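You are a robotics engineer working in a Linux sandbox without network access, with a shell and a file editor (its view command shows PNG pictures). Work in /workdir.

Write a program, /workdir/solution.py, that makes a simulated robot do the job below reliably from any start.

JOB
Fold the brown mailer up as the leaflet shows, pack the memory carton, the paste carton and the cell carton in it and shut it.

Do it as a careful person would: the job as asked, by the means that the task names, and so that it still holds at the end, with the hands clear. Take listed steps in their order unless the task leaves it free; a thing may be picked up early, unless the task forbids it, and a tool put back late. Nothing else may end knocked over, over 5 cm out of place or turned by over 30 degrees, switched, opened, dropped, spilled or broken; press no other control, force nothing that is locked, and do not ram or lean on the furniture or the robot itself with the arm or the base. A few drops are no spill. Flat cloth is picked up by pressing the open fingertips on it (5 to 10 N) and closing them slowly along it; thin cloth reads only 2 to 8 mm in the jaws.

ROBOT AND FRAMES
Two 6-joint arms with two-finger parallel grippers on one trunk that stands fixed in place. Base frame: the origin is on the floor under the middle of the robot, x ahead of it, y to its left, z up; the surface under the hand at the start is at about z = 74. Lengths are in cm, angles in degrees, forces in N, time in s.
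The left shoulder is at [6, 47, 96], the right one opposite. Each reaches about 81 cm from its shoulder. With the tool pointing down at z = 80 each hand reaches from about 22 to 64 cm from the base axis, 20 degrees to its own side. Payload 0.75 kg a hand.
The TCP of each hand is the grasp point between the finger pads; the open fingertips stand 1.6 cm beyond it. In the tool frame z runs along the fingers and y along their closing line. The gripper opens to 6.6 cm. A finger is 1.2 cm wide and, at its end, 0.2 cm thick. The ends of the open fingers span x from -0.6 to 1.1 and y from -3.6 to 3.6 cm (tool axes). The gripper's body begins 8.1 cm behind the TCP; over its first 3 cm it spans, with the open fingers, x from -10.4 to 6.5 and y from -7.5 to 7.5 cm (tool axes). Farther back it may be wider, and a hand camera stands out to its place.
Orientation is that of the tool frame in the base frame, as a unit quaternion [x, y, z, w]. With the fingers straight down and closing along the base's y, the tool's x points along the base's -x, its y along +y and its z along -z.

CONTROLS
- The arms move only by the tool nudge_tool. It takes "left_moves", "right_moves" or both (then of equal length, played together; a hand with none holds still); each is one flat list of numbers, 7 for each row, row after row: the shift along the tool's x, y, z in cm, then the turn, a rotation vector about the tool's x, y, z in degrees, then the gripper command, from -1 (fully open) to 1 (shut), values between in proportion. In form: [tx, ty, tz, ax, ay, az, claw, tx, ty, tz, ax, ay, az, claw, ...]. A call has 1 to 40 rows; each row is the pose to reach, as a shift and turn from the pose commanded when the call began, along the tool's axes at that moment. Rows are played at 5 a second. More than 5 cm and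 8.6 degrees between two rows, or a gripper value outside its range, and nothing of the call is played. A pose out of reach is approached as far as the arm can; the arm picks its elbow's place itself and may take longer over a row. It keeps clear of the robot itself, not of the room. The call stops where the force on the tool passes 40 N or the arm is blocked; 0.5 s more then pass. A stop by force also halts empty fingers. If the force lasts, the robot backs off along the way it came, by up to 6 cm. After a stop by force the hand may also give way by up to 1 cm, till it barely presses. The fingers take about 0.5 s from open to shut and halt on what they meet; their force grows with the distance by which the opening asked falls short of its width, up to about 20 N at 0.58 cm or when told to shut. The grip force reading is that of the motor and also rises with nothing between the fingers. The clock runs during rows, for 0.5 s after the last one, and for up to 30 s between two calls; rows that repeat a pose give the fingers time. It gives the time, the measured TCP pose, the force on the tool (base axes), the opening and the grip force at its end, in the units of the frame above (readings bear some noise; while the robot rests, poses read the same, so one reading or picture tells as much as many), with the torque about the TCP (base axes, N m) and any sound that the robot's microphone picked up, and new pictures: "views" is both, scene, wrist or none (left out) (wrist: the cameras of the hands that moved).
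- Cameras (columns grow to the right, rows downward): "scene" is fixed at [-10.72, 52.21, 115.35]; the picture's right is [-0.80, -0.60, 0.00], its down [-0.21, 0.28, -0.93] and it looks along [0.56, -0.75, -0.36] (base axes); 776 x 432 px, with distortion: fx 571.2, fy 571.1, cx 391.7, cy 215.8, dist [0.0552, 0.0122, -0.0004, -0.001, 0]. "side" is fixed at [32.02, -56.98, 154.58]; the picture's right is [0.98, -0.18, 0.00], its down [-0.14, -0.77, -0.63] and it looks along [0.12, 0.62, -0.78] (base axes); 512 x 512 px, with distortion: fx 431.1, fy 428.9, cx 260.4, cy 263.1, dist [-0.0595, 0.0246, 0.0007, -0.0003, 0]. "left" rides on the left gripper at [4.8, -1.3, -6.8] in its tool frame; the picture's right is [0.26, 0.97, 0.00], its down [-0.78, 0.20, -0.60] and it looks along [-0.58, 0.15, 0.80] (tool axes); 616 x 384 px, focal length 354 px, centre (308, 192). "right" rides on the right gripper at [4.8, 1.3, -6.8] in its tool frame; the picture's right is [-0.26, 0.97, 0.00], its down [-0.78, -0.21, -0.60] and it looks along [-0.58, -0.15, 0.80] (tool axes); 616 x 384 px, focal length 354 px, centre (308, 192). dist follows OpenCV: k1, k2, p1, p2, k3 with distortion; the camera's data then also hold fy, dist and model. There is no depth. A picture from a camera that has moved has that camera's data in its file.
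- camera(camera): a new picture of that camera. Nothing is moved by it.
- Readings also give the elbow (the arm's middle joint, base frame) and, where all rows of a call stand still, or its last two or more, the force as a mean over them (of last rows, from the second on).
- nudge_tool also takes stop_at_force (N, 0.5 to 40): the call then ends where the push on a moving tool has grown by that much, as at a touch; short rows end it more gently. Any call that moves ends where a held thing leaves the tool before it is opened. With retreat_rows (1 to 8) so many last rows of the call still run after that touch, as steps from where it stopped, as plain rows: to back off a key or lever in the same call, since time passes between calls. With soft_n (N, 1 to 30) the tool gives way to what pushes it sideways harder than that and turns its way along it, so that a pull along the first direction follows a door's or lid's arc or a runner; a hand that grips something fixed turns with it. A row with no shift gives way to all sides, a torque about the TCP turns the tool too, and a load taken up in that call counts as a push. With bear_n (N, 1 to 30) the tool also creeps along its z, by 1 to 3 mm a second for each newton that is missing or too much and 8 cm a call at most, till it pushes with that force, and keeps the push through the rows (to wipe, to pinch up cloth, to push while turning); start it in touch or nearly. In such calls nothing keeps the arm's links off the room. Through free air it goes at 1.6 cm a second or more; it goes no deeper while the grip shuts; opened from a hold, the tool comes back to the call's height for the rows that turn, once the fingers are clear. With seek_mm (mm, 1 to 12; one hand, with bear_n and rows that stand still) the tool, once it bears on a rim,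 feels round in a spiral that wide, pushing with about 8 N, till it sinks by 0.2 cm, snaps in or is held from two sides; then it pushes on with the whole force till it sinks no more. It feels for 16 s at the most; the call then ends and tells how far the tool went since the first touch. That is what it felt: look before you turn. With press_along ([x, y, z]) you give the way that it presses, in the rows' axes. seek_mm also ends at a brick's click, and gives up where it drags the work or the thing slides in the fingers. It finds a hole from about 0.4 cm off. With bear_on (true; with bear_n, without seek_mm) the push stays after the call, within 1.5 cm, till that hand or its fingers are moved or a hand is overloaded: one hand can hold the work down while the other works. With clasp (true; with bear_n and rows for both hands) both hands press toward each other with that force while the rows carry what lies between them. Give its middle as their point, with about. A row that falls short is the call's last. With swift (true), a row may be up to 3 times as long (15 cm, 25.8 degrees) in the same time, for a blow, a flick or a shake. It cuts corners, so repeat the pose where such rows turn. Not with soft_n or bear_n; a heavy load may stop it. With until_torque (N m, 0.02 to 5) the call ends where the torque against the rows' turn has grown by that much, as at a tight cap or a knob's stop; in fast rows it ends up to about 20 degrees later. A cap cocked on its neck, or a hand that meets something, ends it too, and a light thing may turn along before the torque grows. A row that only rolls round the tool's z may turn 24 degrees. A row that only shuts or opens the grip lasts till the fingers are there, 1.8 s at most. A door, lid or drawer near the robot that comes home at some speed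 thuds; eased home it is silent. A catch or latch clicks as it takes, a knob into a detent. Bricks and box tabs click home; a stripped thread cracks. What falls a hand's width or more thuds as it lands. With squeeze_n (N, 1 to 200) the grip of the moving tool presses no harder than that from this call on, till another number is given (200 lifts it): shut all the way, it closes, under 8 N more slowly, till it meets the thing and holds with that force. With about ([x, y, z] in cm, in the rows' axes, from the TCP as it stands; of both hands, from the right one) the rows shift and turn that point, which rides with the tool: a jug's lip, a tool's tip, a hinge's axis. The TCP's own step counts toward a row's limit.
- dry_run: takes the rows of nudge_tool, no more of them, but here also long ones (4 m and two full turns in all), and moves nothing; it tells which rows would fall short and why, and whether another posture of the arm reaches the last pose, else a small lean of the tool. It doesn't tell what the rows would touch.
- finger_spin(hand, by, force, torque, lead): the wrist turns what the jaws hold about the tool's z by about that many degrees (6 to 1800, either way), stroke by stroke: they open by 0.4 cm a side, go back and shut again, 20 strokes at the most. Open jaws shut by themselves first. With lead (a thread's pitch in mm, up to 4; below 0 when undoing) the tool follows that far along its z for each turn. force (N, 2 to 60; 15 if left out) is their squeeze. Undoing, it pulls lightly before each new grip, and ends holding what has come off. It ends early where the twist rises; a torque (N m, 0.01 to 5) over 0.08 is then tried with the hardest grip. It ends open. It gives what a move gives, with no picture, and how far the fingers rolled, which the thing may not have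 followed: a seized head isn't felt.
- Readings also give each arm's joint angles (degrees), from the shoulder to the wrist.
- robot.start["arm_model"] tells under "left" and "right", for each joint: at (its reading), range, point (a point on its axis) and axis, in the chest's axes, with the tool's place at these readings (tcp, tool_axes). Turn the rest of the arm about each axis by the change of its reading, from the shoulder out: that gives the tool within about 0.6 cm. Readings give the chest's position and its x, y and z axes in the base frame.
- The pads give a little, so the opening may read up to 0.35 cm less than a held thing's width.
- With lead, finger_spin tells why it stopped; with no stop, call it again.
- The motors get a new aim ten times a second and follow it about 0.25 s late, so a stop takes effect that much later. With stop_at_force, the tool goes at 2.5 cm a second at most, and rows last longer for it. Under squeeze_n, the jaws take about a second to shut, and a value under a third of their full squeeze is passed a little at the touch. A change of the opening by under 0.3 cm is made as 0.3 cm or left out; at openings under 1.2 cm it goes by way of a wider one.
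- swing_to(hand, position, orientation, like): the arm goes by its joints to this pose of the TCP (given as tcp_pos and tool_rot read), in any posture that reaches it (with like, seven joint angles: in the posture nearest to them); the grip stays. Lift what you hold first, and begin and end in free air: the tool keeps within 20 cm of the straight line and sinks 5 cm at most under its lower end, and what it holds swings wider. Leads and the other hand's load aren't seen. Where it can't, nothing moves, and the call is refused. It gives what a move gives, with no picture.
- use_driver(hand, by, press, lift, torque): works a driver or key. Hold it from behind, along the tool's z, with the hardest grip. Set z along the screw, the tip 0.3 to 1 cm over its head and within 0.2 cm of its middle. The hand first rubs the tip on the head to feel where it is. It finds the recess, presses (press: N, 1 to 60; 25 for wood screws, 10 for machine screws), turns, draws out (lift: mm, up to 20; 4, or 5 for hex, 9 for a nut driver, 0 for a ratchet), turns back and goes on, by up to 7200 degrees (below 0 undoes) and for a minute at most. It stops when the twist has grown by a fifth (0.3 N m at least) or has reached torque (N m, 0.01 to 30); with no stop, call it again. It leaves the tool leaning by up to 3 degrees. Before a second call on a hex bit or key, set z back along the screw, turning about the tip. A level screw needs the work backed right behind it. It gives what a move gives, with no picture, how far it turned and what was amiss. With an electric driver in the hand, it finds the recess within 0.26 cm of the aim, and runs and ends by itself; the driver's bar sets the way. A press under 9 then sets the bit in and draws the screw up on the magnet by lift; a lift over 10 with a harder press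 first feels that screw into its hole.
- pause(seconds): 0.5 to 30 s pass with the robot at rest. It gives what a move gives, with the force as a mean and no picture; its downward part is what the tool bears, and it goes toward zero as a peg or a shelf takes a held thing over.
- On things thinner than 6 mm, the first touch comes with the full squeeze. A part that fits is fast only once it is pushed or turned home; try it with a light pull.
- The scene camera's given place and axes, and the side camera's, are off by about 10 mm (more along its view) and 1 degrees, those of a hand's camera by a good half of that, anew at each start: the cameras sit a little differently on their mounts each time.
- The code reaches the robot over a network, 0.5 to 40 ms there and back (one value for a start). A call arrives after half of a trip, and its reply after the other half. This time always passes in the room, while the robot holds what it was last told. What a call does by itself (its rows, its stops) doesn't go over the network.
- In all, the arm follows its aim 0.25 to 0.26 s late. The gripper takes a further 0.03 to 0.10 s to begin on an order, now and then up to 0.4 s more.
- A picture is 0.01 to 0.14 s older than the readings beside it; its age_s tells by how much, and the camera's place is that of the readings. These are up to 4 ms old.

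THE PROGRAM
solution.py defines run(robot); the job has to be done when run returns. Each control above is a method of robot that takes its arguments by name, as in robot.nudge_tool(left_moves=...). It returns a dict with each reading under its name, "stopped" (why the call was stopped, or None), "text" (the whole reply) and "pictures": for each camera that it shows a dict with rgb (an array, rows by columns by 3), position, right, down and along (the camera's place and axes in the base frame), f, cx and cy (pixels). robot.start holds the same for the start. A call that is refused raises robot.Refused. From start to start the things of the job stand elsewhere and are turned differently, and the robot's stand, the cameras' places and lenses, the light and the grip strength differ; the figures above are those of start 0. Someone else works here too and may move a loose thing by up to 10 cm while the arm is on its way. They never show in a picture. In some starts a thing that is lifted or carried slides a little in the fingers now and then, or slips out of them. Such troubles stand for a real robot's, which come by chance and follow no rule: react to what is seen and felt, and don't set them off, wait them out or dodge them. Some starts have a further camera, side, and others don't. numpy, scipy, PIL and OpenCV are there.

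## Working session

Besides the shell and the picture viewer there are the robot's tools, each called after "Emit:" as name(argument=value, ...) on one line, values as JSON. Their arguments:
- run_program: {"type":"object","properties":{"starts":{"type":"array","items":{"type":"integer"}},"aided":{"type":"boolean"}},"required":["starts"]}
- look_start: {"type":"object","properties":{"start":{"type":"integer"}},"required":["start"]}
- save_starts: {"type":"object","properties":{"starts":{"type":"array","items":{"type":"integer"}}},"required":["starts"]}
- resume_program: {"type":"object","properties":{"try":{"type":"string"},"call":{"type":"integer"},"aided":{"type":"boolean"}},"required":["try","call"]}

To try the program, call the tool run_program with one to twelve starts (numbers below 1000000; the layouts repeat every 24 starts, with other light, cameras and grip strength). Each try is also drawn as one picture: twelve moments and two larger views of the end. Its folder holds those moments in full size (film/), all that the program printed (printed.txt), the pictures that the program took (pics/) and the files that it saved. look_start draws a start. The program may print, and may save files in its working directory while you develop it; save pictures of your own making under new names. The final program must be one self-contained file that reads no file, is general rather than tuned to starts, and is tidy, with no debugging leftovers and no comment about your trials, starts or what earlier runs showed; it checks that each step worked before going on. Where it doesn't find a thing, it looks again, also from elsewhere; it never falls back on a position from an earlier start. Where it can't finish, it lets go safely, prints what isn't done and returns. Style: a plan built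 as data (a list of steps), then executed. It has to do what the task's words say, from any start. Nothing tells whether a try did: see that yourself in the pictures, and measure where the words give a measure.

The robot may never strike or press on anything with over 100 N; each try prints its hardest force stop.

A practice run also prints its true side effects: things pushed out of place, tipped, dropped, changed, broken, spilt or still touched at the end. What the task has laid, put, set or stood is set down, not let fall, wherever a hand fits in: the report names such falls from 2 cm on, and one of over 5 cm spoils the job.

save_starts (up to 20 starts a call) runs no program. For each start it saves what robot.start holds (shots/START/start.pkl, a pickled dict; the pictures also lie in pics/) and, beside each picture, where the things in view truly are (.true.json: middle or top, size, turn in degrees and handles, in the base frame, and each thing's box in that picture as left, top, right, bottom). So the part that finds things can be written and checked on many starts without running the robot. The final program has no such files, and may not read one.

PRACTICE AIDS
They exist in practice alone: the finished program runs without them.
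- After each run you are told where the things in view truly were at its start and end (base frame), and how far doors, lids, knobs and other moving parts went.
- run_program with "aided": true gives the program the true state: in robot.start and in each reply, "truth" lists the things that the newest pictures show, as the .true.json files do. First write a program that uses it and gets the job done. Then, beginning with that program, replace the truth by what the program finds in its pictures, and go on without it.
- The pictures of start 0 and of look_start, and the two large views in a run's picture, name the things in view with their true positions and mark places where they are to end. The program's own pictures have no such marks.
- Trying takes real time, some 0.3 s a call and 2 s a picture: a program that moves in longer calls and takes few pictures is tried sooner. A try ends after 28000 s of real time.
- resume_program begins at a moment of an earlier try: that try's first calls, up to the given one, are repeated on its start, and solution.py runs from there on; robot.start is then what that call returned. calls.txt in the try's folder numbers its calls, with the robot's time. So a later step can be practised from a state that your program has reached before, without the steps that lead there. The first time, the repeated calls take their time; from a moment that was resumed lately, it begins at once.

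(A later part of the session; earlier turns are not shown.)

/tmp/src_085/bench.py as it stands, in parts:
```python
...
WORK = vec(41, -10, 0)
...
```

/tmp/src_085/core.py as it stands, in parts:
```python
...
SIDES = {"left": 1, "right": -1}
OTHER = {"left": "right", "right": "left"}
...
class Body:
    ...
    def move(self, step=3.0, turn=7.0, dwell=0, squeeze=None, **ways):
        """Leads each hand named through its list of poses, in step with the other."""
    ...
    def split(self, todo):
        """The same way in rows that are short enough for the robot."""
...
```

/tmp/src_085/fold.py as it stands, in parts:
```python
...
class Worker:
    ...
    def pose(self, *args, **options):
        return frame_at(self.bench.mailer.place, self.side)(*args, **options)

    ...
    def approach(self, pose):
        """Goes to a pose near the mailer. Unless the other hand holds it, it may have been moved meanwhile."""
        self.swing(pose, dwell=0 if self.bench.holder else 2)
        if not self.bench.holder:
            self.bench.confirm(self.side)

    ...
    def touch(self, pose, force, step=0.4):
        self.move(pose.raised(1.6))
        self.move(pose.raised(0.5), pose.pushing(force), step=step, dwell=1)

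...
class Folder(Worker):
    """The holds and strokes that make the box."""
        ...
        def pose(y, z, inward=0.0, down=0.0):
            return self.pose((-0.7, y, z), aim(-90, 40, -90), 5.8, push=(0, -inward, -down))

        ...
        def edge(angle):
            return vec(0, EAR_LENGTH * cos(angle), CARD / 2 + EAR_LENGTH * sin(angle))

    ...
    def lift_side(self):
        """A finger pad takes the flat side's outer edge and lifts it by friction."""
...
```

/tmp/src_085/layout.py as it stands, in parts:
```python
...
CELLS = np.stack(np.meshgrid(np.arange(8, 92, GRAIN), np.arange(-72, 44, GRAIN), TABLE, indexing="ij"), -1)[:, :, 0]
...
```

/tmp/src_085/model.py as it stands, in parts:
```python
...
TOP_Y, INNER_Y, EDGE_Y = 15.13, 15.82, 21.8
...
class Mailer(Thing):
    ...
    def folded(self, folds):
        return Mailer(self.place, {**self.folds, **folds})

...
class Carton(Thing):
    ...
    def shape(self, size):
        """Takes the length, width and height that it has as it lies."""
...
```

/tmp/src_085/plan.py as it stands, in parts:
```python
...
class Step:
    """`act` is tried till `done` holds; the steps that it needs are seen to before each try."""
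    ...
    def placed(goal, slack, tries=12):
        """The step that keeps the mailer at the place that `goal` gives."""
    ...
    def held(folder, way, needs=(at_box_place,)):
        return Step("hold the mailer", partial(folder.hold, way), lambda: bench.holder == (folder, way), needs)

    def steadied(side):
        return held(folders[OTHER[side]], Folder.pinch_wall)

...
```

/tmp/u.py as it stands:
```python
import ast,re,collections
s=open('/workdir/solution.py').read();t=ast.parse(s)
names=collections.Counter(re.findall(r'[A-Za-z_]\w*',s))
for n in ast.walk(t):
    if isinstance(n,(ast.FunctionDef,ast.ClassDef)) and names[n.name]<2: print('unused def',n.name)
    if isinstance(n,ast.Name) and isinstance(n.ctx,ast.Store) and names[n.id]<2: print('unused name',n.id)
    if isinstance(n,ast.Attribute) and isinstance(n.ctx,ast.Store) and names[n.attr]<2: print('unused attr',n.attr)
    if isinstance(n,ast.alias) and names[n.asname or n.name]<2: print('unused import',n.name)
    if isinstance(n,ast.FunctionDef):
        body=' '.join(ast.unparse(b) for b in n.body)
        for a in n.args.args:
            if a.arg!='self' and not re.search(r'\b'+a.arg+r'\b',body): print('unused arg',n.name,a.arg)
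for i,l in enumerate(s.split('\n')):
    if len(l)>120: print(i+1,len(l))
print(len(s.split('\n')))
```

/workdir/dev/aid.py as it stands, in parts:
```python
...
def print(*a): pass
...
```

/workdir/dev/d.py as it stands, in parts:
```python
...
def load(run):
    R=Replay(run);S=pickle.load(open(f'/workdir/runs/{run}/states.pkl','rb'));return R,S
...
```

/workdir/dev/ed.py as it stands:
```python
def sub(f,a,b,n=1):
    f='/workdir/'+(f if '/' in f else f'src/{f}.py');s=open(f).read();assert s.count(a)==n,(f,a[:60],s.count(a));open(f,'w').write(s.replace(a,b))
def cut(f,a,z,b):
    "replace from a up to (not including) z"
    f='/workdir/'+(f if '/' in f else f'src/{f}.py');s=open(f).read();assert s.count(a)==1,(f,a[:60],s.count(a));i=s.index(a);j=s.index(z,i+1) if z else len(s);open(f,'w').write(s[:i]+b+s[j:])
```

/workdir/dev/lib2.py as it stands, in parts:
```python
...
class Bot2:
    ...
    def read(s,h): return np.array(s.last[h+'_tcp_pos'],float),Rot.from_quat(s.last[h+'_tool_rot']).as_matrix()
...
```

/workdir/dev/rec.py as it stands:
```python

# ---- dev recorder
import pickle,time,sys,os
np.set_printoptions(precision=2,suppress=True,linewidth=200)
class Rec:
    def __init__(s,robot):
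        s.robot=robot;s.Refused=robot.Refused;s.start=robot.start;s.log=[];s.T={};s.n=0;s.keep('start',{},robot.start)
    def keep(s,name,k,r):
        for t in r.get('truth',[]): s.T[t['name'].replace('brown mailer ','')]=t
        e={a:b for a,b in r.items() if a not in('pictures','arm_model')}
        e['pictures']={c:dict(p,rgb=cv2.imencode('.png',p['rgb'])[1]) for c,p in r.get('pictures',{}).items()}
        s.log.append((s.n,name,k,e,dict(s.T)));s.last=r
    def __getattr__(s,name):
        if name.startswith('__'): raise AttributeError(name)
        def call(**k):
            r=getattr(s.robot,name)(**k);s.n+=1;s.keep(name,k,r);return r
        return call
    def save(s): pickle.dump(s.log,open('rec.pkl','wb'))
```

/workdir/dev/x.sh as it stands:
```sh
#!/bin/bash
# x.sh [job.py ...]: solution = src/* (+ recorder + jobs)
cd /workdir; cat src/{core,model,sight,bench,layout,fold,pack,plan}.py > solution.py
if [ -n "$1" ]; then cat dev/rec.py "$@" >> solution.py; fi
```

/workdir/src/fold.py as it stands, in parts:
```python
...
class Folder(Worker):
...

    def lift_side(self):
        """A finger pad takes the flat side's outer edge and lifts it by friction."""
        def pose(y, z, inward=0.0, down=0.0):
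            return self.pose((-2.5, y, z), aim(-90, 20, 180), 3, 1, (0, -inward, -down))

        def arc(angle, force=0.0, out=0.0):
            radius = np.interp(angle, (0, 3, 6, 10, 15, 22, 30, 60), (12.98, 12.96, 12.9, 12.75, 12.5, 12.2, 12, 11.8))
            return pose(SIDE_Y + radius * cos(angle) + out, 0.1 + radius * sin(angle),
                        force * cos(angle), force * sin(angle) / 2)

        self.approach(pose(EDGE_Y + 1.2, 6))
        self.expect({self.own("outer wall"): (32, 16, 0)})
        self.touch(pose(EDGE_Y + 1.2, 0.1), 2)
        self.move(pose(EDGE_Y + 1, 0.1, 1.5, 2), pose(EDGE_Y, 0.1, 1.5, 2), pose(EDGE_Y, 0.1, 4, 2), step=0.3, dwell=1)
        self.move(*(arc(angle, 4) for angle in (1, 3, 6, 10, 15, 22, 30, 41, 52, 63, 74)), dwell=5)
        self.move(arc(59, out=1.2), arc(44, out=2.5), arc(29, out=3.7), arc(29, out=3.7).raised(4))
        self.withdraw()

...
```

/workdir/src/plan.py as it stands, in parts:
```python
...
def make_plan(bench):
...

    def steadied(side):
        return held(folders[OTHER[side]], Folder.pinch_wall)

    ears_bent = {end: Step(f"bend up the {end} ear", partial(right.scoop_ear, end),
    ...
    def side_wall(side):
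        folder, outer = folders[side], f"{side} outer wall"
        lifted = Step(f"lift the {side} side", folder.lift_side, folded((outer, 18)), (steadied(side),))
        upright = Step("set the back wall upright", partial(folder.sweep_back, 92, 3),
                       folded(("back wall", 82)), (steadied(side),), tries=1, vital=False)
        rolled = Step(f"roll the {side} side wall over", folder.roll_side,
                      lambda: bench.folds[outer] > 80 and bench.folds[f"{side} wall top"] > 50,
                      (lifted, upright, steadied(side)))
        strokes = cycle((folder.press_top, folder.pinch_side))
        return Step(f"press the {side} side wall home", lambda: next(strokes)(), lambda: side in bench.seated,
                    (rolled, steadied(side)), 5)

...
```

View /tmp/m.png

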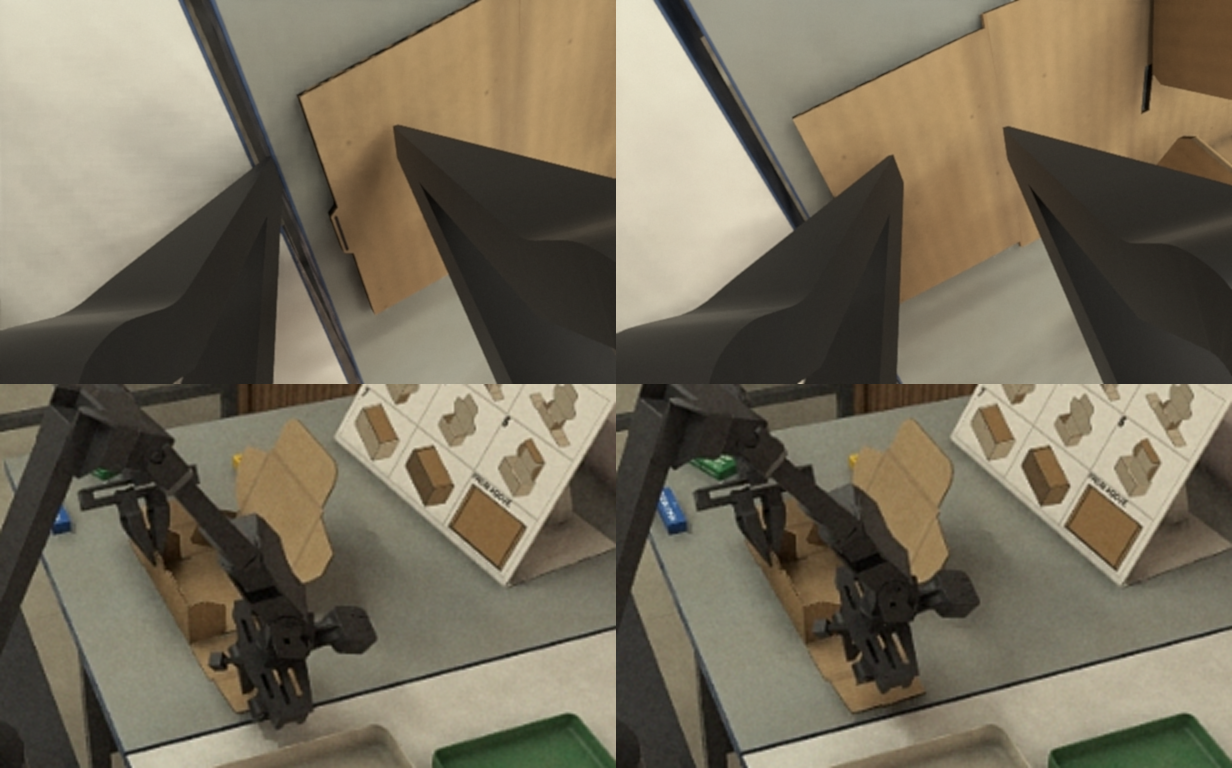

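```bash
cd /workdir; cat src/bench.py; cat src/layout.py
```

```text
# ---------------------------------------------------------------- the bench

# Where the mailer's floor lies best for both arms.
WORK = vec(41, -10, 0)

# Where else the box can be packed, if it stands in the way of fetching a carton.
SPARE_PLACES = (vec(41, -18, 0), vec(41, -24, 0), vec(36, -10, 0), vec(41, -5, 0))

# Poses of a left hand about that place: its tip and its aim.
SURVEY = (((-2, 23, 24), (0, 5, 180)), ((-5, 25, 24), (180, 20, 180)), ((-2, 17, 15), (-90, 28, 180)),
          ((-4, 15, 14), (-100, 36, 150)), ((-2, 21, 19), (-90, 10, 90)), ((4, 21, 22), (-80, 25, 25)))
STAND_BY = ((-4, 21, 18), (-95, 27, 140))

# Shifts of the survey's poses, for looking again from elsewhere.
VIEWPOINTS = (vec(0, 0, 0), vec(4, 3, 4), vec(0, 7, 3))


def frame_at(place, side):
    """Axes on the table, mirrored so that y points to that hand's side."""
    return Frame(vec(*place[:2], TABLE), rot_z(place[2]) * (1, SIDES[side], 1))


def stand_by_pose(side):
    """Where a hand is out of the way and sees its side of the mailer."""
    tip, angles = STAND_BY
    return frame_at(WORK, side)(tip, aim(*angles), OPEN)


def near(place, goal, slack=1.0):
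    return np.hypot(*place[:2] - goal[:2]) < 1.3 * slack and abs(wrap(place[2] - goal[2])) < 4 * slack


class Bench:
    """What is known of the things on the table, and the means to look at them."""

    def __init__(self, robot):
        self.body = Body(robot)
        self.mounts = {name: np.zeros(6) for name in robot.start["pictures"]}
        self.mailer = Mailer(WORK)
        self.cartons = {name: Carton(name, WORK) for name in CARTONS}
        self.table = self.tables = self.flat_place = self.holder = None
        self.packing_place, self.spare_places = WORK, list(SPARE_PLACES)
        self.clutter = np.zeros(CELLS.shape[:2], bool)
        self.gauges, self.blanks, self.outcomes, self.viewpoints = [], [], [{}], list(VIEWPOINTS)
        self.locked, self.seated, self.laid, self.lost, self.barred = set(), set(), set(), set(), set()

    @property
    def folds(self):
        return self.mailer.folds

    def view(self, name):
        reply = self.body.robot.camera(camera=name)
        return View(name, reply["pictures"][name], self.body, self.mounts[name])

    def stand_by(self, *sides):
        self.body.swing(dwell=3, **{side: stand_by_pose(side) for side in sides})

    def step_aside(self, side):
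        """Leaves the whole table to the other hand."""
        self.body.swing(**{side: frame_at((0, 0, 0), side)((36, 40, 24), aim(-90, 15, 140), OPEN)})

    def survey(self):
        """Pictures of the table from the fixed cameras and from several places with each hand."""
        views = []
        for tip, angles in SURVEY:
            tip = tip + self.viewpoints[0]
            self.body.swing(dwell=3, **{side: frame_at(WORK, side)(tip, aim(*angles), OPEN) for side in SIDES})
            views += [self.view(name) for name in (SIDES if views else self.mounts)]
        self.stand_by(*SIDES)
        return views + [self.view(side) for side in SIDES]

    def missing(self, thing):
        """The trouble of a survey that doesn't show a thing. The next one is made from other places."""
        self.viewpoints.append(self.viewpoints.pop(0))
        return Failed(f"{thing} isn't in sight")

    def find_mounts(self, views):
        """Learns from the fingers in the pictures how each hand's camera sits."""
        self.gauges, self.blanks = [], []
        for side in SIDES:
            fingers = [FingerSighting(view) for view in views if view.arm is self.body[side]][1:4]
            unknowns = unknown(self.mounts[side], (0.5, 0.5, 0.8, 0.5, 0.5, 0.5), (3, 4, 5, 0, 1, 2), 0)
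            adjust_from(0.6 * CUBE, fingers, unknowns, (1, 1, 0.6, 0.4, 0.25, 0.15, 0.1, 0.1))
            self.gauges += fingers
        for view in views:
            view.cover = view.robot_cover()

    def calibrate(self, views, reaches):
        """Fits the arms' and cameras' errors to pictures of the flat blank. True if all then agree."""
        blanks = self.blanks + [self.mailer.at(*self.mailer.place[:3])]
        sightings = [Sighting(view, blanks[-1], self.cartons.values()) for view in views]
        unknowns = [entry for blank in blanks for entry in unknown(blank.place, (9, 9, 20))]
        for name, mount in self.mounts.items():
            unknowns += unknown(mount, (0.5,) * 5 + (0.8,) if name in SIDES else (1,) * 5 + (1.5,), expected=0)
        for arm in self.body.arms.values():
            unknowns += unknown(arm.offset, (0.7, 0.7, 0.7, 3, 3, 3), expected=0)
            unknowns += unknown(arm.shift, (0.7, 0.7, 0.2), expected=0)
        adjust(self.gauges + sightings, unknowns, reaches)
        for arm in self.body.arms.values():
            arm.goal = arm.now()
        self.mailer.place[:] = blanks[-1].place
        shares = [share([sighting]) for sighting in sightings if np.isfinite(sighting.strength).sum() > 10]
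        sound = len(shares) > 6 and np.sort(shares)[2] >= 0.5
        if sound:
            self.gauges, self.blanks = self.gauges + sightings, blanks
        return sound

    def find_carton(self, name, views, centre=WORK, span=50):
        """Seeks a carton within `span` of a place: lying flat, on its side, or askew on something.
        True if its edges are there."""
        carton, steps = self.cartons[name], np.arange(-span, span, 1.5)
        xs, ys, flat = centre[0] + steps, centre[1] + steps, CARTONS[name]
        fits = [(0.5, carton.place.copy(), carton.size)]
        carton.shape(flat)
        search(carton, views, xs[(xs > 18) & (xs < 80)], ys, np.arange(0, 180, 22.5))
        start, attitudes = carton.place.copy(), [(flat, (), 0), (flat[[0, 2, 1]], (), 0.1)]
        if (np.abs((carton.origin - self.mailer.origin) @ self.mailer.axes)[:2] < (9, 12)).all():
            attitudes.append((flat, (3, 30, 30), 0.05))
        for size, askew, doubt in attitudes:
            carton.shape(size)
            carton.place[:] = start
            seen = self.fit_carton(name, views, (0, 45, 90, 135), (40, 3, 3, *askew))
            if carton.gather("corners")[:, 2].min() > TABLE - 0.7:
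                fits.append((seen - doubt, carton.place.copy(), size))
        seen, carton.place[:], size = max(fits, key=lambda fit: fit[0])
        carton.shape(size)
        return seen > 0.5

    def fit_carton(self, name, views, turns=(0,), spreads=(40, 3, 3), reaches=(2, 1.5, 1, 0.7, 0.5, 0.3)):
        """Fits a carton to the pictures, and gives the part of its outline that they show."""
        carton = self.cartons[name]
        others = [self.mailer] + [other for other in self.cartons.values() if other is not carton]
        sightings = [Sighting(view, carton, others) for view in views]
        adjust_from(np.c_[list(turns)], sightings, unknown(carton.place, spreads, (2, 0, 1, 3, 4, 5)), reaches)
        return share(sightings)

    def look_at_carton(self, name, side):
        """Brings a carton's place up to date, and looks about for it where it isn't plainly there."""
        carton, views = self.cartons[name], [self.view(side)]
        before = carton.place.copy()
        if self.fit_carton(name, views) > 0.7:
            return
        carton.place[:] = before
        views += [self.view(camera) for camera in self.mounts if camera != side]
        if not self.find_carton(name, views, before, 15):
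            self.lost.add(name)
            raise Failed(f"the {name} carton isn't in sight")

    def look_at_load(self, name, side):
        """Sees how a carton sits in the fingers."""
        if self.fit_carton(name, [self.view(side)], spreads=(3, 1, 1, 0.7, 8, 2)) < 0.5:
            raise Failed(f"the {name} carton doesn't sit well in the fingers")

    def inspect(self, cameras=None):
        """Brings the mailer's place and folds up to date."""
        self.track([self.view(name) for name in cameras or self.mounts])

    def seek_mailer(self):
        try:
            self.inspect()
        except Failed:
            self.track(self.survey())

    def confirm(self, *sides):
        """A last look before a hand touches the mailer."""
        before = self.mailer.place.copy()
        self.inspect((*sides, "scene"))
        if not near(self.mailer.place, before):
            raise Failed("the mailer has been moved")

    def track(self, views):
        """Fits the mailer to the pictures, from each of the states in which the last stroke may have left it."""
        mailer, before, outcomes = self.mailer, self.mailer.folded({}), self.outcomes
        sightings = [Sighting(view, mailer, self.cartons.values()) for view in views]
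        fits = [self.fit_mailer(sightings, before, outcome) for outcome in outcomes]
        if max(fit[1] for fit in fits) < 0.7:
            steps, moved = np.arange(-14, 14.1, 2), before.folded(outcomes[0])
            search(moved, views, before.place[0] + steps, before.place[1] + steps, before.place[2] + 5 * steps)
            fits += [self.fit_mailer(sightings, before.at(*moved.place), outcome) for outcome in outcomes]
        _, seen, best = max(fits, key=lambda fit: fit[0] + 3 * (fit is fits[0]))
        mailer.become(best if seen > 0.5 else before)
        if seen <= 0.5:
            raise Failed("the mailer isn't where it should be")
        self.outcomes = [{}]
        self.take_along(before)

    def take_along(self, before):
        """The cartons that the mailer held where it was before have gone with it."""
        for carton in filter(before.holds, self.cartons.values()):
            carton.place[:2] = self.mailer.point(*(carton.origin - before.origin) @ before.axes)[:2]
            carton.place[2] += self.mailer.place[2] - before.place[2]

    def fit_mailer(self, sightings, start, outcome):
        """Gives how well the fit agrees with the pictures, which part of its outline they show, and the fit."""
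        mailer = self.mailer
        mailer.become(start.folded(outcome))
        loose = [name for name in CREASES if name in outcome or mailer.folds[name] and not self.fixed(name)]
        unknowns = unknown(mailer.place, (3, 3, 10))
        unknowns += unknown(mailer.folds, [8 if name in outcome else 3 for name in loose], loose)
        adjust(sightings, unknowns, (3, 2, 1.5, 1, 0.7, 0.5, 0.4))
        mailer.folds["lid"] = min(mailer.folds["lid"], 92)
        return agreement(sightings), share(sightings), mailer.folded({})

    def listen(self, side):
        """A click tells that the side wall which is being worked on has locked."""
        if self.body.clicked:
            self.locked.add(side)
            self.body.clicked, self.outcomes = False, [{}]
            self.folds.update({crease: 90.0 for crease in CREASES if self.fixed(crease) or crease == "back wall"})

    def fixed(self, crease):
        """Whether the crease is part of a side wall that has been locked."""
        side, panel = (crease + " ").split(" ", 1)
        return side in self.locked and "wing" not in panel


# ---------------------------------------------------------------- room on the table
# Maps are arrays over CELLS, the table's plane in steps of GRAIN.

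GRAIN = 0.5
CELLS = np.stack(np.meshgrid(np.arange(8, 92, GRAIN), np.arange(-72, 44, GRAIN), TABLE, indexing="ij"), -1)[:, :, 0]

# Half the size of the strips about the mailer's floor in which the hands come down low.
HANDS_ROOM = np.array([(10, 28, 0), (13.5, 9, 0)])

# The fingers as three boxes in the tool's axes: half their width, their thickness, where they begin, their length.
FINGER_TIERS = ((1, 0.9, 0, 1.6), (1.7, 1.9, -2.5, 2.5), (3, 2.8, -8, 5.5))


def grown(area, margin):
    return cv2.distanceTransform((~area).astype(np.uint8), cv2.DIST_L2, 5) * GRAIN <= margin


def covered(*outlines):
    """The cells within any of these convex outlines."""
    area = np.zeros(CELLS.shape[:2], np.uint8)
    for outline in outlines:
        corners = np.rint((outline - CELLS[0, 0])[:, 1::-1] / GRAIN).astype(np.int32)
        cv2.fillConvexPoly(area, cv2.convexHull(corners), 1)
    return area > 0


def footprint(thing):
    return covered(*(thing.faces[name].corners @ axes.T + shift for name, (axes, shift) in thing.frames().items()))


def from_above(view, taken, tops):
    """A picture laid on the table's plane: its colours, and how well it shows each cell."""
    (eye, axes), pixels = view.pose(), view.project(CELLS)
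    layers = np.array([read_off(cv2.GaussianBlur(layer, (0, 0), 1.2), pixels) for layer in view.colours()])
    hidden = covered(*(eye + (top - eye) * (TABLE - eye[2]) / (top[:, 2:] - eye[2]) for top in tops))
    seen = np.isfinite(read_off(view.layer("light"), pixels)) & ((CELLS - eye) @ axes[:, 2] > 3)
    seen &= ~grown(taken | hidden, 1.8)
    return layers * vec(1, 2, 2)[:, None, None], seen * (eye[2] - TABLE) / np.linalg.norm(CELLS - eye, axis=2) ** 3


def straight_edge(plans, axis, start, way, band):
    """Where, from `start` on along x or y, a line first runs right across the band."""
    steps = count = 0
    for layers, weight in plans:
        slope = np.gradient(layers, axis=axis + 1).clip(-0.1, 0.1)
        used = (weight > 0) & band & np.isfinite(slope[0])
        steps += np.linalg.norm(np.where(used, slope, 0).sum(2 - axis), axis=0)
        count += used.sum(1 - axis)
    beyond = (CELLS[..., axis].mean(1 - axis) - start) * way
    return start + way * (min(beyond[(beyond > 0) & (steps > 0.03 * (count + 20))], default=1) + GRAIN)


def even_cells(plans, seeds):
    """Where most pictures show the colour that they have at the seeds, and no edge."""
    even, total = np.zeros((2, *seeds.shape))
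    for layers, weight in plans:
        if np.count_nonzero(weight[seeds]) > 60:
            layers = layers - np.median(layers[:, seeds & (weight > 0)], 1)[:, None, None]
            edge = np.linalg.norm(np.hypot(*np.gradient(layers, axis=(1, 2))), axis=0) > 0.035
            alike = (np.abs(layers[0]) < 0.5) & (np.hypot(*layers[1:]) < 0.16) & ~grown(edge, 0.5)
            even, total = even + weight * alike, total + weight
    return ~grown(even <= 0.7 * total, 0.5)


def joined(area, seeds):
    """The pieces of an area that hold some of the seeds."""
    pieces = cv2.connectedComponents(area.astype(np.uint8), connectivity=4)[1]
    return area & (np.bincount(pieces[seeds], minlength=pieces.max() + 1) > 12)[pieces]


def bare_tables(views, mailer, cartons):
    """The free top of the table that the things lie on, and that of the table next to it."""
    tops = [carton.gather("corners") for carton in cartons]
    taken, x, y = footprint(mailer) | covered(*tops), CELLS[..., 0], CELLS[..., 1]
    plans, among = [from_above(view, taken, tops) for view in views], np.vstack([*tops, mailer.origin])
    low, high = among.min(0) + 1, among.max(0) - 1
    front = straight_edge(plans, 0, low[0], -1, (y > low[1] - 15) & (y < high[1]))
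    right, left = (straight_edge(plans, 1, start, way, (x > front + 3) & (x < front + 33))
                   for start, way in ((low[1], -1), (high[1], 1)))
    within = (x > front) & (y > right) & (y < left)
    seeds = within & grown(taken, 6)
    table = within & (grown(joined(within & even_cells(plans, seeds), seeds), 1.2) | grown(taken, 3))
    seeds = (np.abs(y - right + 4) < 1.2) & (x > front + 8) & (x < front + 45)
    beside = joined(even_cells(plans, seeds), seeds) & (x > front + 2) & (y < right)
    return table, ~grown(~grown(table | grown(beside, 1.2), 2.5), 2.5)


def within_reach(side, radius):
    return np.linalg.norm((CELLS - shoulder(side))[..., :2], axis=2) < radius


def look_up(area, points):
    index = np.rint((points[..., :2] - CELLS[0, 0, :2]) / GRAIN).astype(int).clip(0, np.array(area.shape) - 1)
    return area[index[..., 0], index[..., 1]]


def laid_out(points, places):
    """Points of a thing's own frame, for each of many places (x, y, turn) of the thing."""
    c, s = cos(places[..., 2:3]), sin(places[..., 2:3])
    return np.stack([places[..., :1] + c * points[:, 0] - s * points[:, 1],
                     places[..., 1:2] + s * points[:, 0] + c * points[:, 1]], -1)


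def outline(thing):
    return thing.at(0, 0, 0).gather("corners")


def hindrance(bench, *things):
    """How deep each cell lies in something that the blank must not run into.
    Over the table's near edge and over its left one it may hang."""
    cells = CELLS[bench.table]
    beside = (CELLS[..., 0] < cells[:, 0].min() + 4) | (CELLS[..., 1] > cells[:, 1].max() - 4)
    free = (bench.tables | beside | grown(footprint(bench.blanks[0]), 1.5)) & (CELLS[..., 0] > 13)
    for thing in things:
        free &= ~footprint(thing)
    return cv2.distanceTransform(grown(~free, 1.2).astype(np.uint8), cv2.DIST_L2, 5) * GRAIN


def flat_place(bench):
    """Where to start folding: as near to the best place as there is room for the blank and the hands."""
    depth, sides = hindrance(bench), HANDS_ROOM[0] * CUBE
    places = WORK + np.array(list(product(np.arange(-5.5, 0.1, 0.5), range(-4, 1), [0])))
    cost = 0.05 * np.linalg.norm(places - WORK, axis=1) + 0.3 * look_up(depth, laid_out(sides, places)).max(1)
    cost += look_up(depth, laid_out(outline(bench.mailer), places)).max(1)
    cost += (CELLS[bench.table][:, 0].min() + 9.5 - places[:, 0]).clip(0)
    return places[np.argmin(cost)]


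def steering_poses(side, start, end, both, lean):
    """Fingertips that rest on the blank and go with it from one place to another.
    They keep off the slits beside the wings, in which they would stick."""
    out = rot_z(-(start[2] + end[2]) / 2)[:, 1] * SIDES[side]
    spot = vec(1.5, 0, 0) + out * (11 - 5 * max(out[0], 0) * abs(out[1])) if both else vec(4, 0, 0)
    tips = laid_out(spot[None], np.linspace(start, end, 6))[:, 0]
    return [Hand(vec(*tip, TABLE + 0.35), aim(-75 * SIDES[side], lean, 180)) for tip in tips]


def next_stage(bench, start, goal, depth):
    """A short move of the blank toward its goal that runs into nothing and that
    the hands can make. Turning it takes both hands; shifting it, one, which leans more so as not to dig in."""
    way = vec(*goal[:2] - start[:2], wrap(goal[2] - start[2]))
    shifts = [way[:2] * 15 / max(15, np.linalg.norm(way[:2])), *product(np.arange(-12, 13, 2), repeat=2)]
    moves = np.array([(*shift, way[2].clip(-limit, limit)) for shift in shifts for limit in (0, 15, 30, 50)])
    passed = start + moves * np.linspace(0.2, 1, 5)[:, None, None]
    cost = np.hypot(*(way - moves)[:, :2].T) + 0.4 * np.abs(way - moves)[:, 2]
    corners = outline(bench.mailer)
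    cost += 8 * (look_up(depth, laid_out(corners, passed)).max(2)
                 - look_up(depth, laid_out(corners, goal)).max() - 0.5).clip(0).mean(0)
    for move in moves[np.argsort(cost, kind="stable")]:
        for sides in (SIDES, ["right"], ["left"])[:1 if move[2] else 3]:
            poses = {side: partial(steering_poses, side, start, start + move, len(sides) > 1) for side in sides}
            leans = (33, 45) if len(sides) > 1 else (45, 33)
            try:
                return start + move, {side: poses[side](*bench.body.choose(side, poses[side], leans)) for side in sides}
            except Unreachable:
                continue
    raise Failed("the blank is out of reach")


def work_area(bench):
    """The cells that the blank passes over on its way and that the hands need for folding it."""
    route, depth = [bench.mailer.place[:3]], hindrance(bench)
    while len(route) < 9 and not near(route[-1], bench.flat_place):
        route.append(next_stage(bench, route[-1], bench.flat_place, depth)[0])
    places = [place for a, b in zip(route, route[1:] + [bench.flat_place])
              for place in np.linspace(a, b - (0, 0, b[2] - a[2] - wrap(b[2] - a[2])), 8)]
    blank = grown(np.any([footprint(bench.mailer.at(*place)) for place in places], 0), 1.5)
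    return blank | covered(*(np.vstack([place + CUBE * size for place in (bench.flat_place, WORK)])
                             for size in HANDS_ROOM))


def free_places(carton, area, turns):
    """Places at which the carton lies wholly within the area."""
    places = np.array([(*cell[:2], turn) for cell in CELLS[::3, ::3][area[::3, ::3]] for turn in turns]).reshape(-1, 3)
    return places[look_up(area, laid_out(carton.at(0, 0, 0).gather("rim")[::4], places)).all(1)]


def clearance(hands, points, load=0.0):
    """How far the hand, with a flat load of this length in its jaws, stays from the points."""
    least = np.inf
    for hand in hands:
        fingers = [vec(x, hand.width / 2 + y, 1) * ((-1, -1, z), (1, 1, z + length))
                   for x, y, z, length in FINGER_TIERS]
        boxes = np.array(fingers + [box[[0, -1]] for box in GRIPPER_BOXES])
        local, off = (points - hand.tcp) @ hand.axes, points - hand.tip
        gaps = np.linalg.norm(local - local.clip(boxes.min(1)[:, None], boxes.max(1)[:, None]), axis=2).min(0)
        if load:
            beside, above = np.hypot(*off[:, :2].T) - load / 2 - 0.5, np.abs(off[:, 2] - 0.55) - 0.9
            gaps = np.minimum(gaps, np.maximum(beside, above))
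        least = min(least, gaps.min(initial=np.inf))
    return least
```

```bash
cd /workdir; grep -n "def bare_tables" -A48 src/sight.py; grep -n "CELLS *=" -B2 -A3 src/*.py; cat dev/v.py | head -40
```

```text
src/layout.py-5-
src/layout.py-6-GRAIN = 0.5
src/layout.py:7:CELLS = np.stack(np.meshgrid(np.arange(8, 92, GRAIN), np.arange(-72, 44, GRAIN), TABLE, indexing="ij"), -1)[:, :, 0]
src/layout.py-8-
src/layout.py-9-# Half the size of the strips about the mailer's floor in which the hands come down low.
src/layout.py-10-HANDS_ROOM = np.array([(10, 28, 0), (13.5, 9, 0)])
# offline vision harness
import pickle,json,glob,sys,time,os
for f in('core','model','sight','bench','layout','fold','pack','plan'):
    if os.path.exists(f'/workdir/src/{f}.py'): exec(compile(open(f'/workdir/src/{f}.py').read(),f,'exec'))
np.set_printoptions(precision=2,suppress=True,linewidth=200)
class Rb:
    def __init__(s,d): s.start=d
def shot(s):
    d=pickle.load(open(f'/workdir/shots/{s}/start.pkl','rb'));T={}
    for f in glob.glob(f'/workdir/shots/{s}/pics/*.true.json'):
        for t in json.load(open(f))['things']: T[t['name']]=t
    return d,T
class Replay:
    "gives back the recorded replies in order"
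    class Refused(Exception): pass
    def __init__(s,run): s.log=pickle.load(open(glob.glob(f'/workdir/runs/{run}/rec.pkl')[0],'rb'));s.i=0;s.start=s.get(0)
    def get(s,i):
        n,name,k,e,s.T=s.log[i];return dict(e,pictures={c:dict(p,rgb=cv2.imdecode(p['rgb'],1)) for c,p in e['pictures'].items()})
    def __getattr__(s,name):
        if name.startswith('__'): raise AttributeError(name)
        def call(**k):
            s.i+=1;assert s.log[s.i][1]==name,(s.i,name,s.log[s.i][1]);return s.get(s.i)
        return call
def true_place(T,n='brown mailer'): t=T[n];return vec(*t['centre'][:2],t['yaw']+90*(n=='brown mailer'))
def overlay(*S,scale=1):
    v=S[0].view;im=v.picture['rgb'][:,:,::-1].copy();k=np.isnan(S[0].light);im[k]=im[k]*.7+(40,0,40)
    im=cv2.resize(im,None,fx=scale,fy=scale,interpolation=cv2.INTER_CUBIC if scale>1 else cv2.INTER_AREA)
    for s in S:
        vt=s.votes()
        for p,k,o,st in zip(s.pixels,vt,s.outer,s.strength):
            if np.abs(p).max()<3000: cv2.circle(im,tuple(((p+.5)*scale).astype(int)),1 if scale<=1 else 2,(255,0,0) if np.isnan(st) else ((0,255,0) if o else (0,255,255)) if k>0 else (0,0,255),-1)
    return im
def tile(ims,n,out='/tmp/m.png'):
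    H=max(i.shape[0] for i in ims);W=max(i.shape[1] for i in ims);ims=[cv2.copyMakeBorder(i,0,H-i.shape[0],0,W-i.shape[1],0) for i in ims]
    while len(ims)%n: ims.append(np.zeros_like(ims[0]))
    cv2.imwrite(out,np.vstack([np.hstack(ims[i:i+n]) for i in range(0,len(ims),n)]))
```

```bash
cd /workdir; cat > dev/edges.py <<'E'
exec(open('/workdir/dev/v.py').read())
R={}
for f in sorted(glob.glob('/workdir/runs/0[5-8]*/states.pkl')):
    n=f.split('/')[-2];s=int(n.split('start')[1])
    try: S=pickle.load(open(f,'rb'))['states']
    except Exception as e: continue
    t=[v for v in S.values() if v['table'] is not None]
    if not t: continue
    tab,tabs=np.unpackbits(t[0]['table'])[:2*CELLS[...,0].size].reshape(2,*CELLS.shape[:2])>0
    c=CELLS[tab];band=c[(abs(c[:,0]-39)<4)]
    R.setdefault(s%24,[]).append((band[:,1].min(),band[:,1].max(),c[:,0].min()))
for k in sorted(R): print(k,*[f'{a:.1f}/{b:.1f}' for a,b,c in R[k][-6:]])
E
OMP_NUM_THREADS=1 python3 dev/edges.py
```

```text
0 -42.5/20.5 -42.5/19.5 -42.5/19.5 -43.0/20.0 -43.0/19.5 -43.0/19.5
1 -25.0/19.5 -42.5/20.0 -43.0/20.0
2 -43.0/20.0 -42.5/20.5
3 -37.5/25.5 -37.5/43.5 -37.5/25.5 -38.0/25.5 -38.0/25.0
4 -43.5/19.5 -43.0/19.5 -43.0/20.0
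5 -43.0/20.0 -42.5/20.0 -42.5/20.0 -42.5/20.0 -43.0/20.0
6 -33.5/29.5 -33.5/29.5 -33.0/30.0 -33.5/29.5
7 -52.5/10.0 -52.5/10.0 -53.0/10.0
8 -33.0/30.0 -33.5/29.5 -33.0/30.0
9 -48.0/15.0 -48.0/15.0 -48.5/15.0 -48.5/15.0
10 -42.5/20.0 -43.0/20.0 -43.0/20.0 -43.0/20.0 -43.0/20.0
11 -52.5/10.0 -53.0/10.0 -53.0/10.0 -53.0/10.0 -52.5/10.5 -53.0/10.0
12 -43.0/20.0 -43.0/20.0 -43.0/20.0
13 -53.0/10.0 -53.0/10.0 -53.0/10.0 -53.0/10.0
14 -43.0/20.0 -43.0/20.0
15 -53.0/9.5 -53.0/9.5 -53.0/9.5 -53.0/9.5
16 -33.0/30.5 -33.0/30.5 -32.5/30.5
17 -43.5/19.5 -43.5/19.5 -43.0/20.0
18 -52.5/11.0 -53.0/11.0 -53.0/10.5
19 -43.0/20.0 -43.5/20.0 -43.0/20.0
20 -33.5/30.0 -33.5/30.0 -33.0/29.5 -33.0/29.5 -33.0/29.5
21 -53.0/10.0 -53.0/10.0 -52.5/10.0 -53.0/10.0 -52.5/10.0
22 -47.5/15.0 -48.0/15.0 -48.0/15.0
23 -52.5/10.0 -52.5/10.0
```

```bash
cd /workdir
python3 - <<'E'
exec(open('dev/ed.py').read())
sub('layout','''def steering_poses(''','''def lifting_place(bench, side):
    """Where the fingertip that lifts a flat side doesn't come down at the table's edge and catch on it."""
    sign, wanted = SIDES[side], 3
    margin = (sign * (CELLS[bench.table][:, 1] - WORK[1])).max() - EDGE_Y
    return WORK - (0, sign * (wanted - margin), 0) if 0 < margin < wanted else WORK


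def steering_poses(''')
sub('fold','''    def lift_side(self):
        """A finger pad takes the flat side's outer edge and lifts it by friction."""''','''    def lift_side(self, gap):
        """A finger pad comes down this far from the flat side's outer edge, takes it and lifts it by friction."""''')
sub('fold','''        self.approach(pose(EDGE_Y + 1.2, 6))''','''        self.approach(pose(EDGE_Y + gap, 6))''')
sub('fold','''        self.touch(pose(EDGE_Y + 1.2, 0.1), 2)
        self.move(pose(EDGE_Y + 1, 0.1, 1.5, 2), pose(EDGE_Y, 0.1, 1.5, 2), pose(EDGE_Y, 0.1, 4, 2), step=0.3, dwell=1)
''','''        self.touch(pose(EDGE_Y + gap, 0.1), 2)
        self.move(pose(EDGE_Y + gap - 0.2, 0.1, 1.5, 2), pose(EDGE_Y, 0.1, 1.5, 2), pose(EDGE_Y, 0.1, 4, 2),
                  step=0.3, dwell=1)
''')
sub('plan','''    def steadied(side):
        return held(folders[OTHER[side]], Folder.pinch_wall)
''','''    def steadied(side, needs=(at_box_place,)):
        return held(folders[OTHER[side]], Folder.pinch_wall, needs)
''')
sub('plan','''        folder, outer = folders[side], f"{side} outer wall"
        lifted = Step(f"lift the {side} side", folder.lift_side, folded((outer, 18)), (steadied(side),))
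''','''        folder, outer, gaps = folders[side], f"{side} outer wall", cycle((1.2, 1.2, 0.6))
        lifted = Step(f"lift the {side} side", lambda: folder.lift_side(next(gaps)), folded((outer, 18)),
                      (placed(partial(lifting_place, bench, side), 1.2, 4), steadied(side, ())), 6)
''')
E
dev/x.sh; python3 /tmp/u.py
cat > /tmp/t.py <<'E'
exec(open('/workdir/dev/v.py').read())
from types import SimpleNamespace as N
R={}
for f in sorted(glob.glob('/workdir/runs/0[5-8]*/states.pkl')):
    n=f.split('/')[-2];s=int(n.split('start')[1])
    try: S=pickle.load(open(f,'rb'))['states']
    except Exception as e: continue
    t=[v for v in S.values() if v['table'] is not None]
    if not t: continue
    tab,tabs=np.unpackbits(t[0]['table'])[:2*CELLS[...,0].size].reshape(2,*CELLS.shape[:2])>0
    R.setdefault(s%24,[]).append([lifting_place(N(table=tab),h)[1] for h in ('right','left')])
for k in sorted(R): print(k,*[f'{a:.1f}/{b:.1f}' for a,b in R[k][-7:]])
E
OMP_NUM_THREADS=1 python3 /tmp/t.py
```

```text
unused def __getitem__
unused def __call__
2288
0 -10.0/-10.0 -10.0/-10.0 -10.0/-10.0 -10.0/-10.0 -10.0/-10.0 -10.0/-10.0 -10.0/-10.0
1 -10.0/-10.0 -10.0/-10.0 -10.0/-10.0
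2 -10.0/-10.0 -10.0/-10.0
3 -10.0/-10.0 -10.0/-10.0 -10.0/-10.0 -10.0/-10.0 -10.0/-10.0
4 -10.0/-10.0 -10.0/-10.0 -10.0/-10.0
5 -10.0/-10.0 -10.0/-10.0 -10.0/-10.0 -10.0/-10.0 -10.0/-10.0
6 -8.7/-10.0 -8.7/-10.0 -8.2/-10.0 -8.7/-10.0
7 -10.0/-10.0 -10.0/-10.0 -10.0/-10.0
8 -8.2/-10.0 -8.7/-10.0 -8.2/-10.0
9 -10.0/-10.0 -10.0/-10.0 -10.0/-10.0 -10.0/-10.0
10 -10.0/-10.0 -10.0/-10.0 -10.0/-10.0 -10.0/-10.0 -10.0/-10.0
11 -10.0/-10.0 -10.0/-10.0 -10.0/-10.0 -10.0/-10.0 -10.0/-10.0 -10.0/-10.0
12 -10.0/-10.0 -10.0/-10.0 -10.0/-10.0
13 -10.0/-10.0 -10.0/-10.0 -10.0/-10.0 -10.0/-10.0
14 -10.0/-10.0 -10.0/-10.0
15 -10.0/-10.0 -10.0/-10.0 -10.0/-10.0 -10.0/-10.0
16 -8.2/-10.0 -8.2/-10.0 -7.7/-10.0
17 -10.0/-10.0 -10.0/-10.0 -10.0/-10.0
18 -10.0/-10.0 -10.0/-10.0 -10.0/-10.0
19 -10.0/-10.0 -10.0/-10.0 -10.0/-10.0
20 -9.2/-10.0 -9.2/-10.0 -8.2/-10.0 -8.7/-10.0 -8.7/-10.0
21 -10.0/-10.0 -10.0/-10.0 -10.0/-10.0 -10.0/-10.0 -10.0/-10.0
22 -10.0/-10.0 -10.0/-10.0 -10.0/-10.0
23 -10.0/-10.0 -10.0/-10.0
```

```bash
cd /workdir; sed -i 's/sign, wanted = SIDES\[side\], 3$/sign, wanted = SIDES[side], 3.4/' src/layout.py; dev/x.sh; grep -n "def lifting_place" -A5 solution.py; cp solution.py /tmp/solution_089.py; rm -rf /tmp/src_089; cp -r src /tmp/src_089; python3 -c "import ast;ast.parse(open('solution.py').read())"
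```

```text
1251:def lifting_place(bench, side):
1252-    """Where the fingertip that lifts a flat side doesn't come down at the table's edge and catch on it."""
1253-    sign, wanted = SIDES[side], 3.4
1254-    margin = (sign * (CELLS[bench.table][:, 1] - WORK[1])).max() - EDGE_Y
1255-    return WORK - (0, sign * (wanted - margin), 0) if 0 < margin < wanted else WORK
1256-
```

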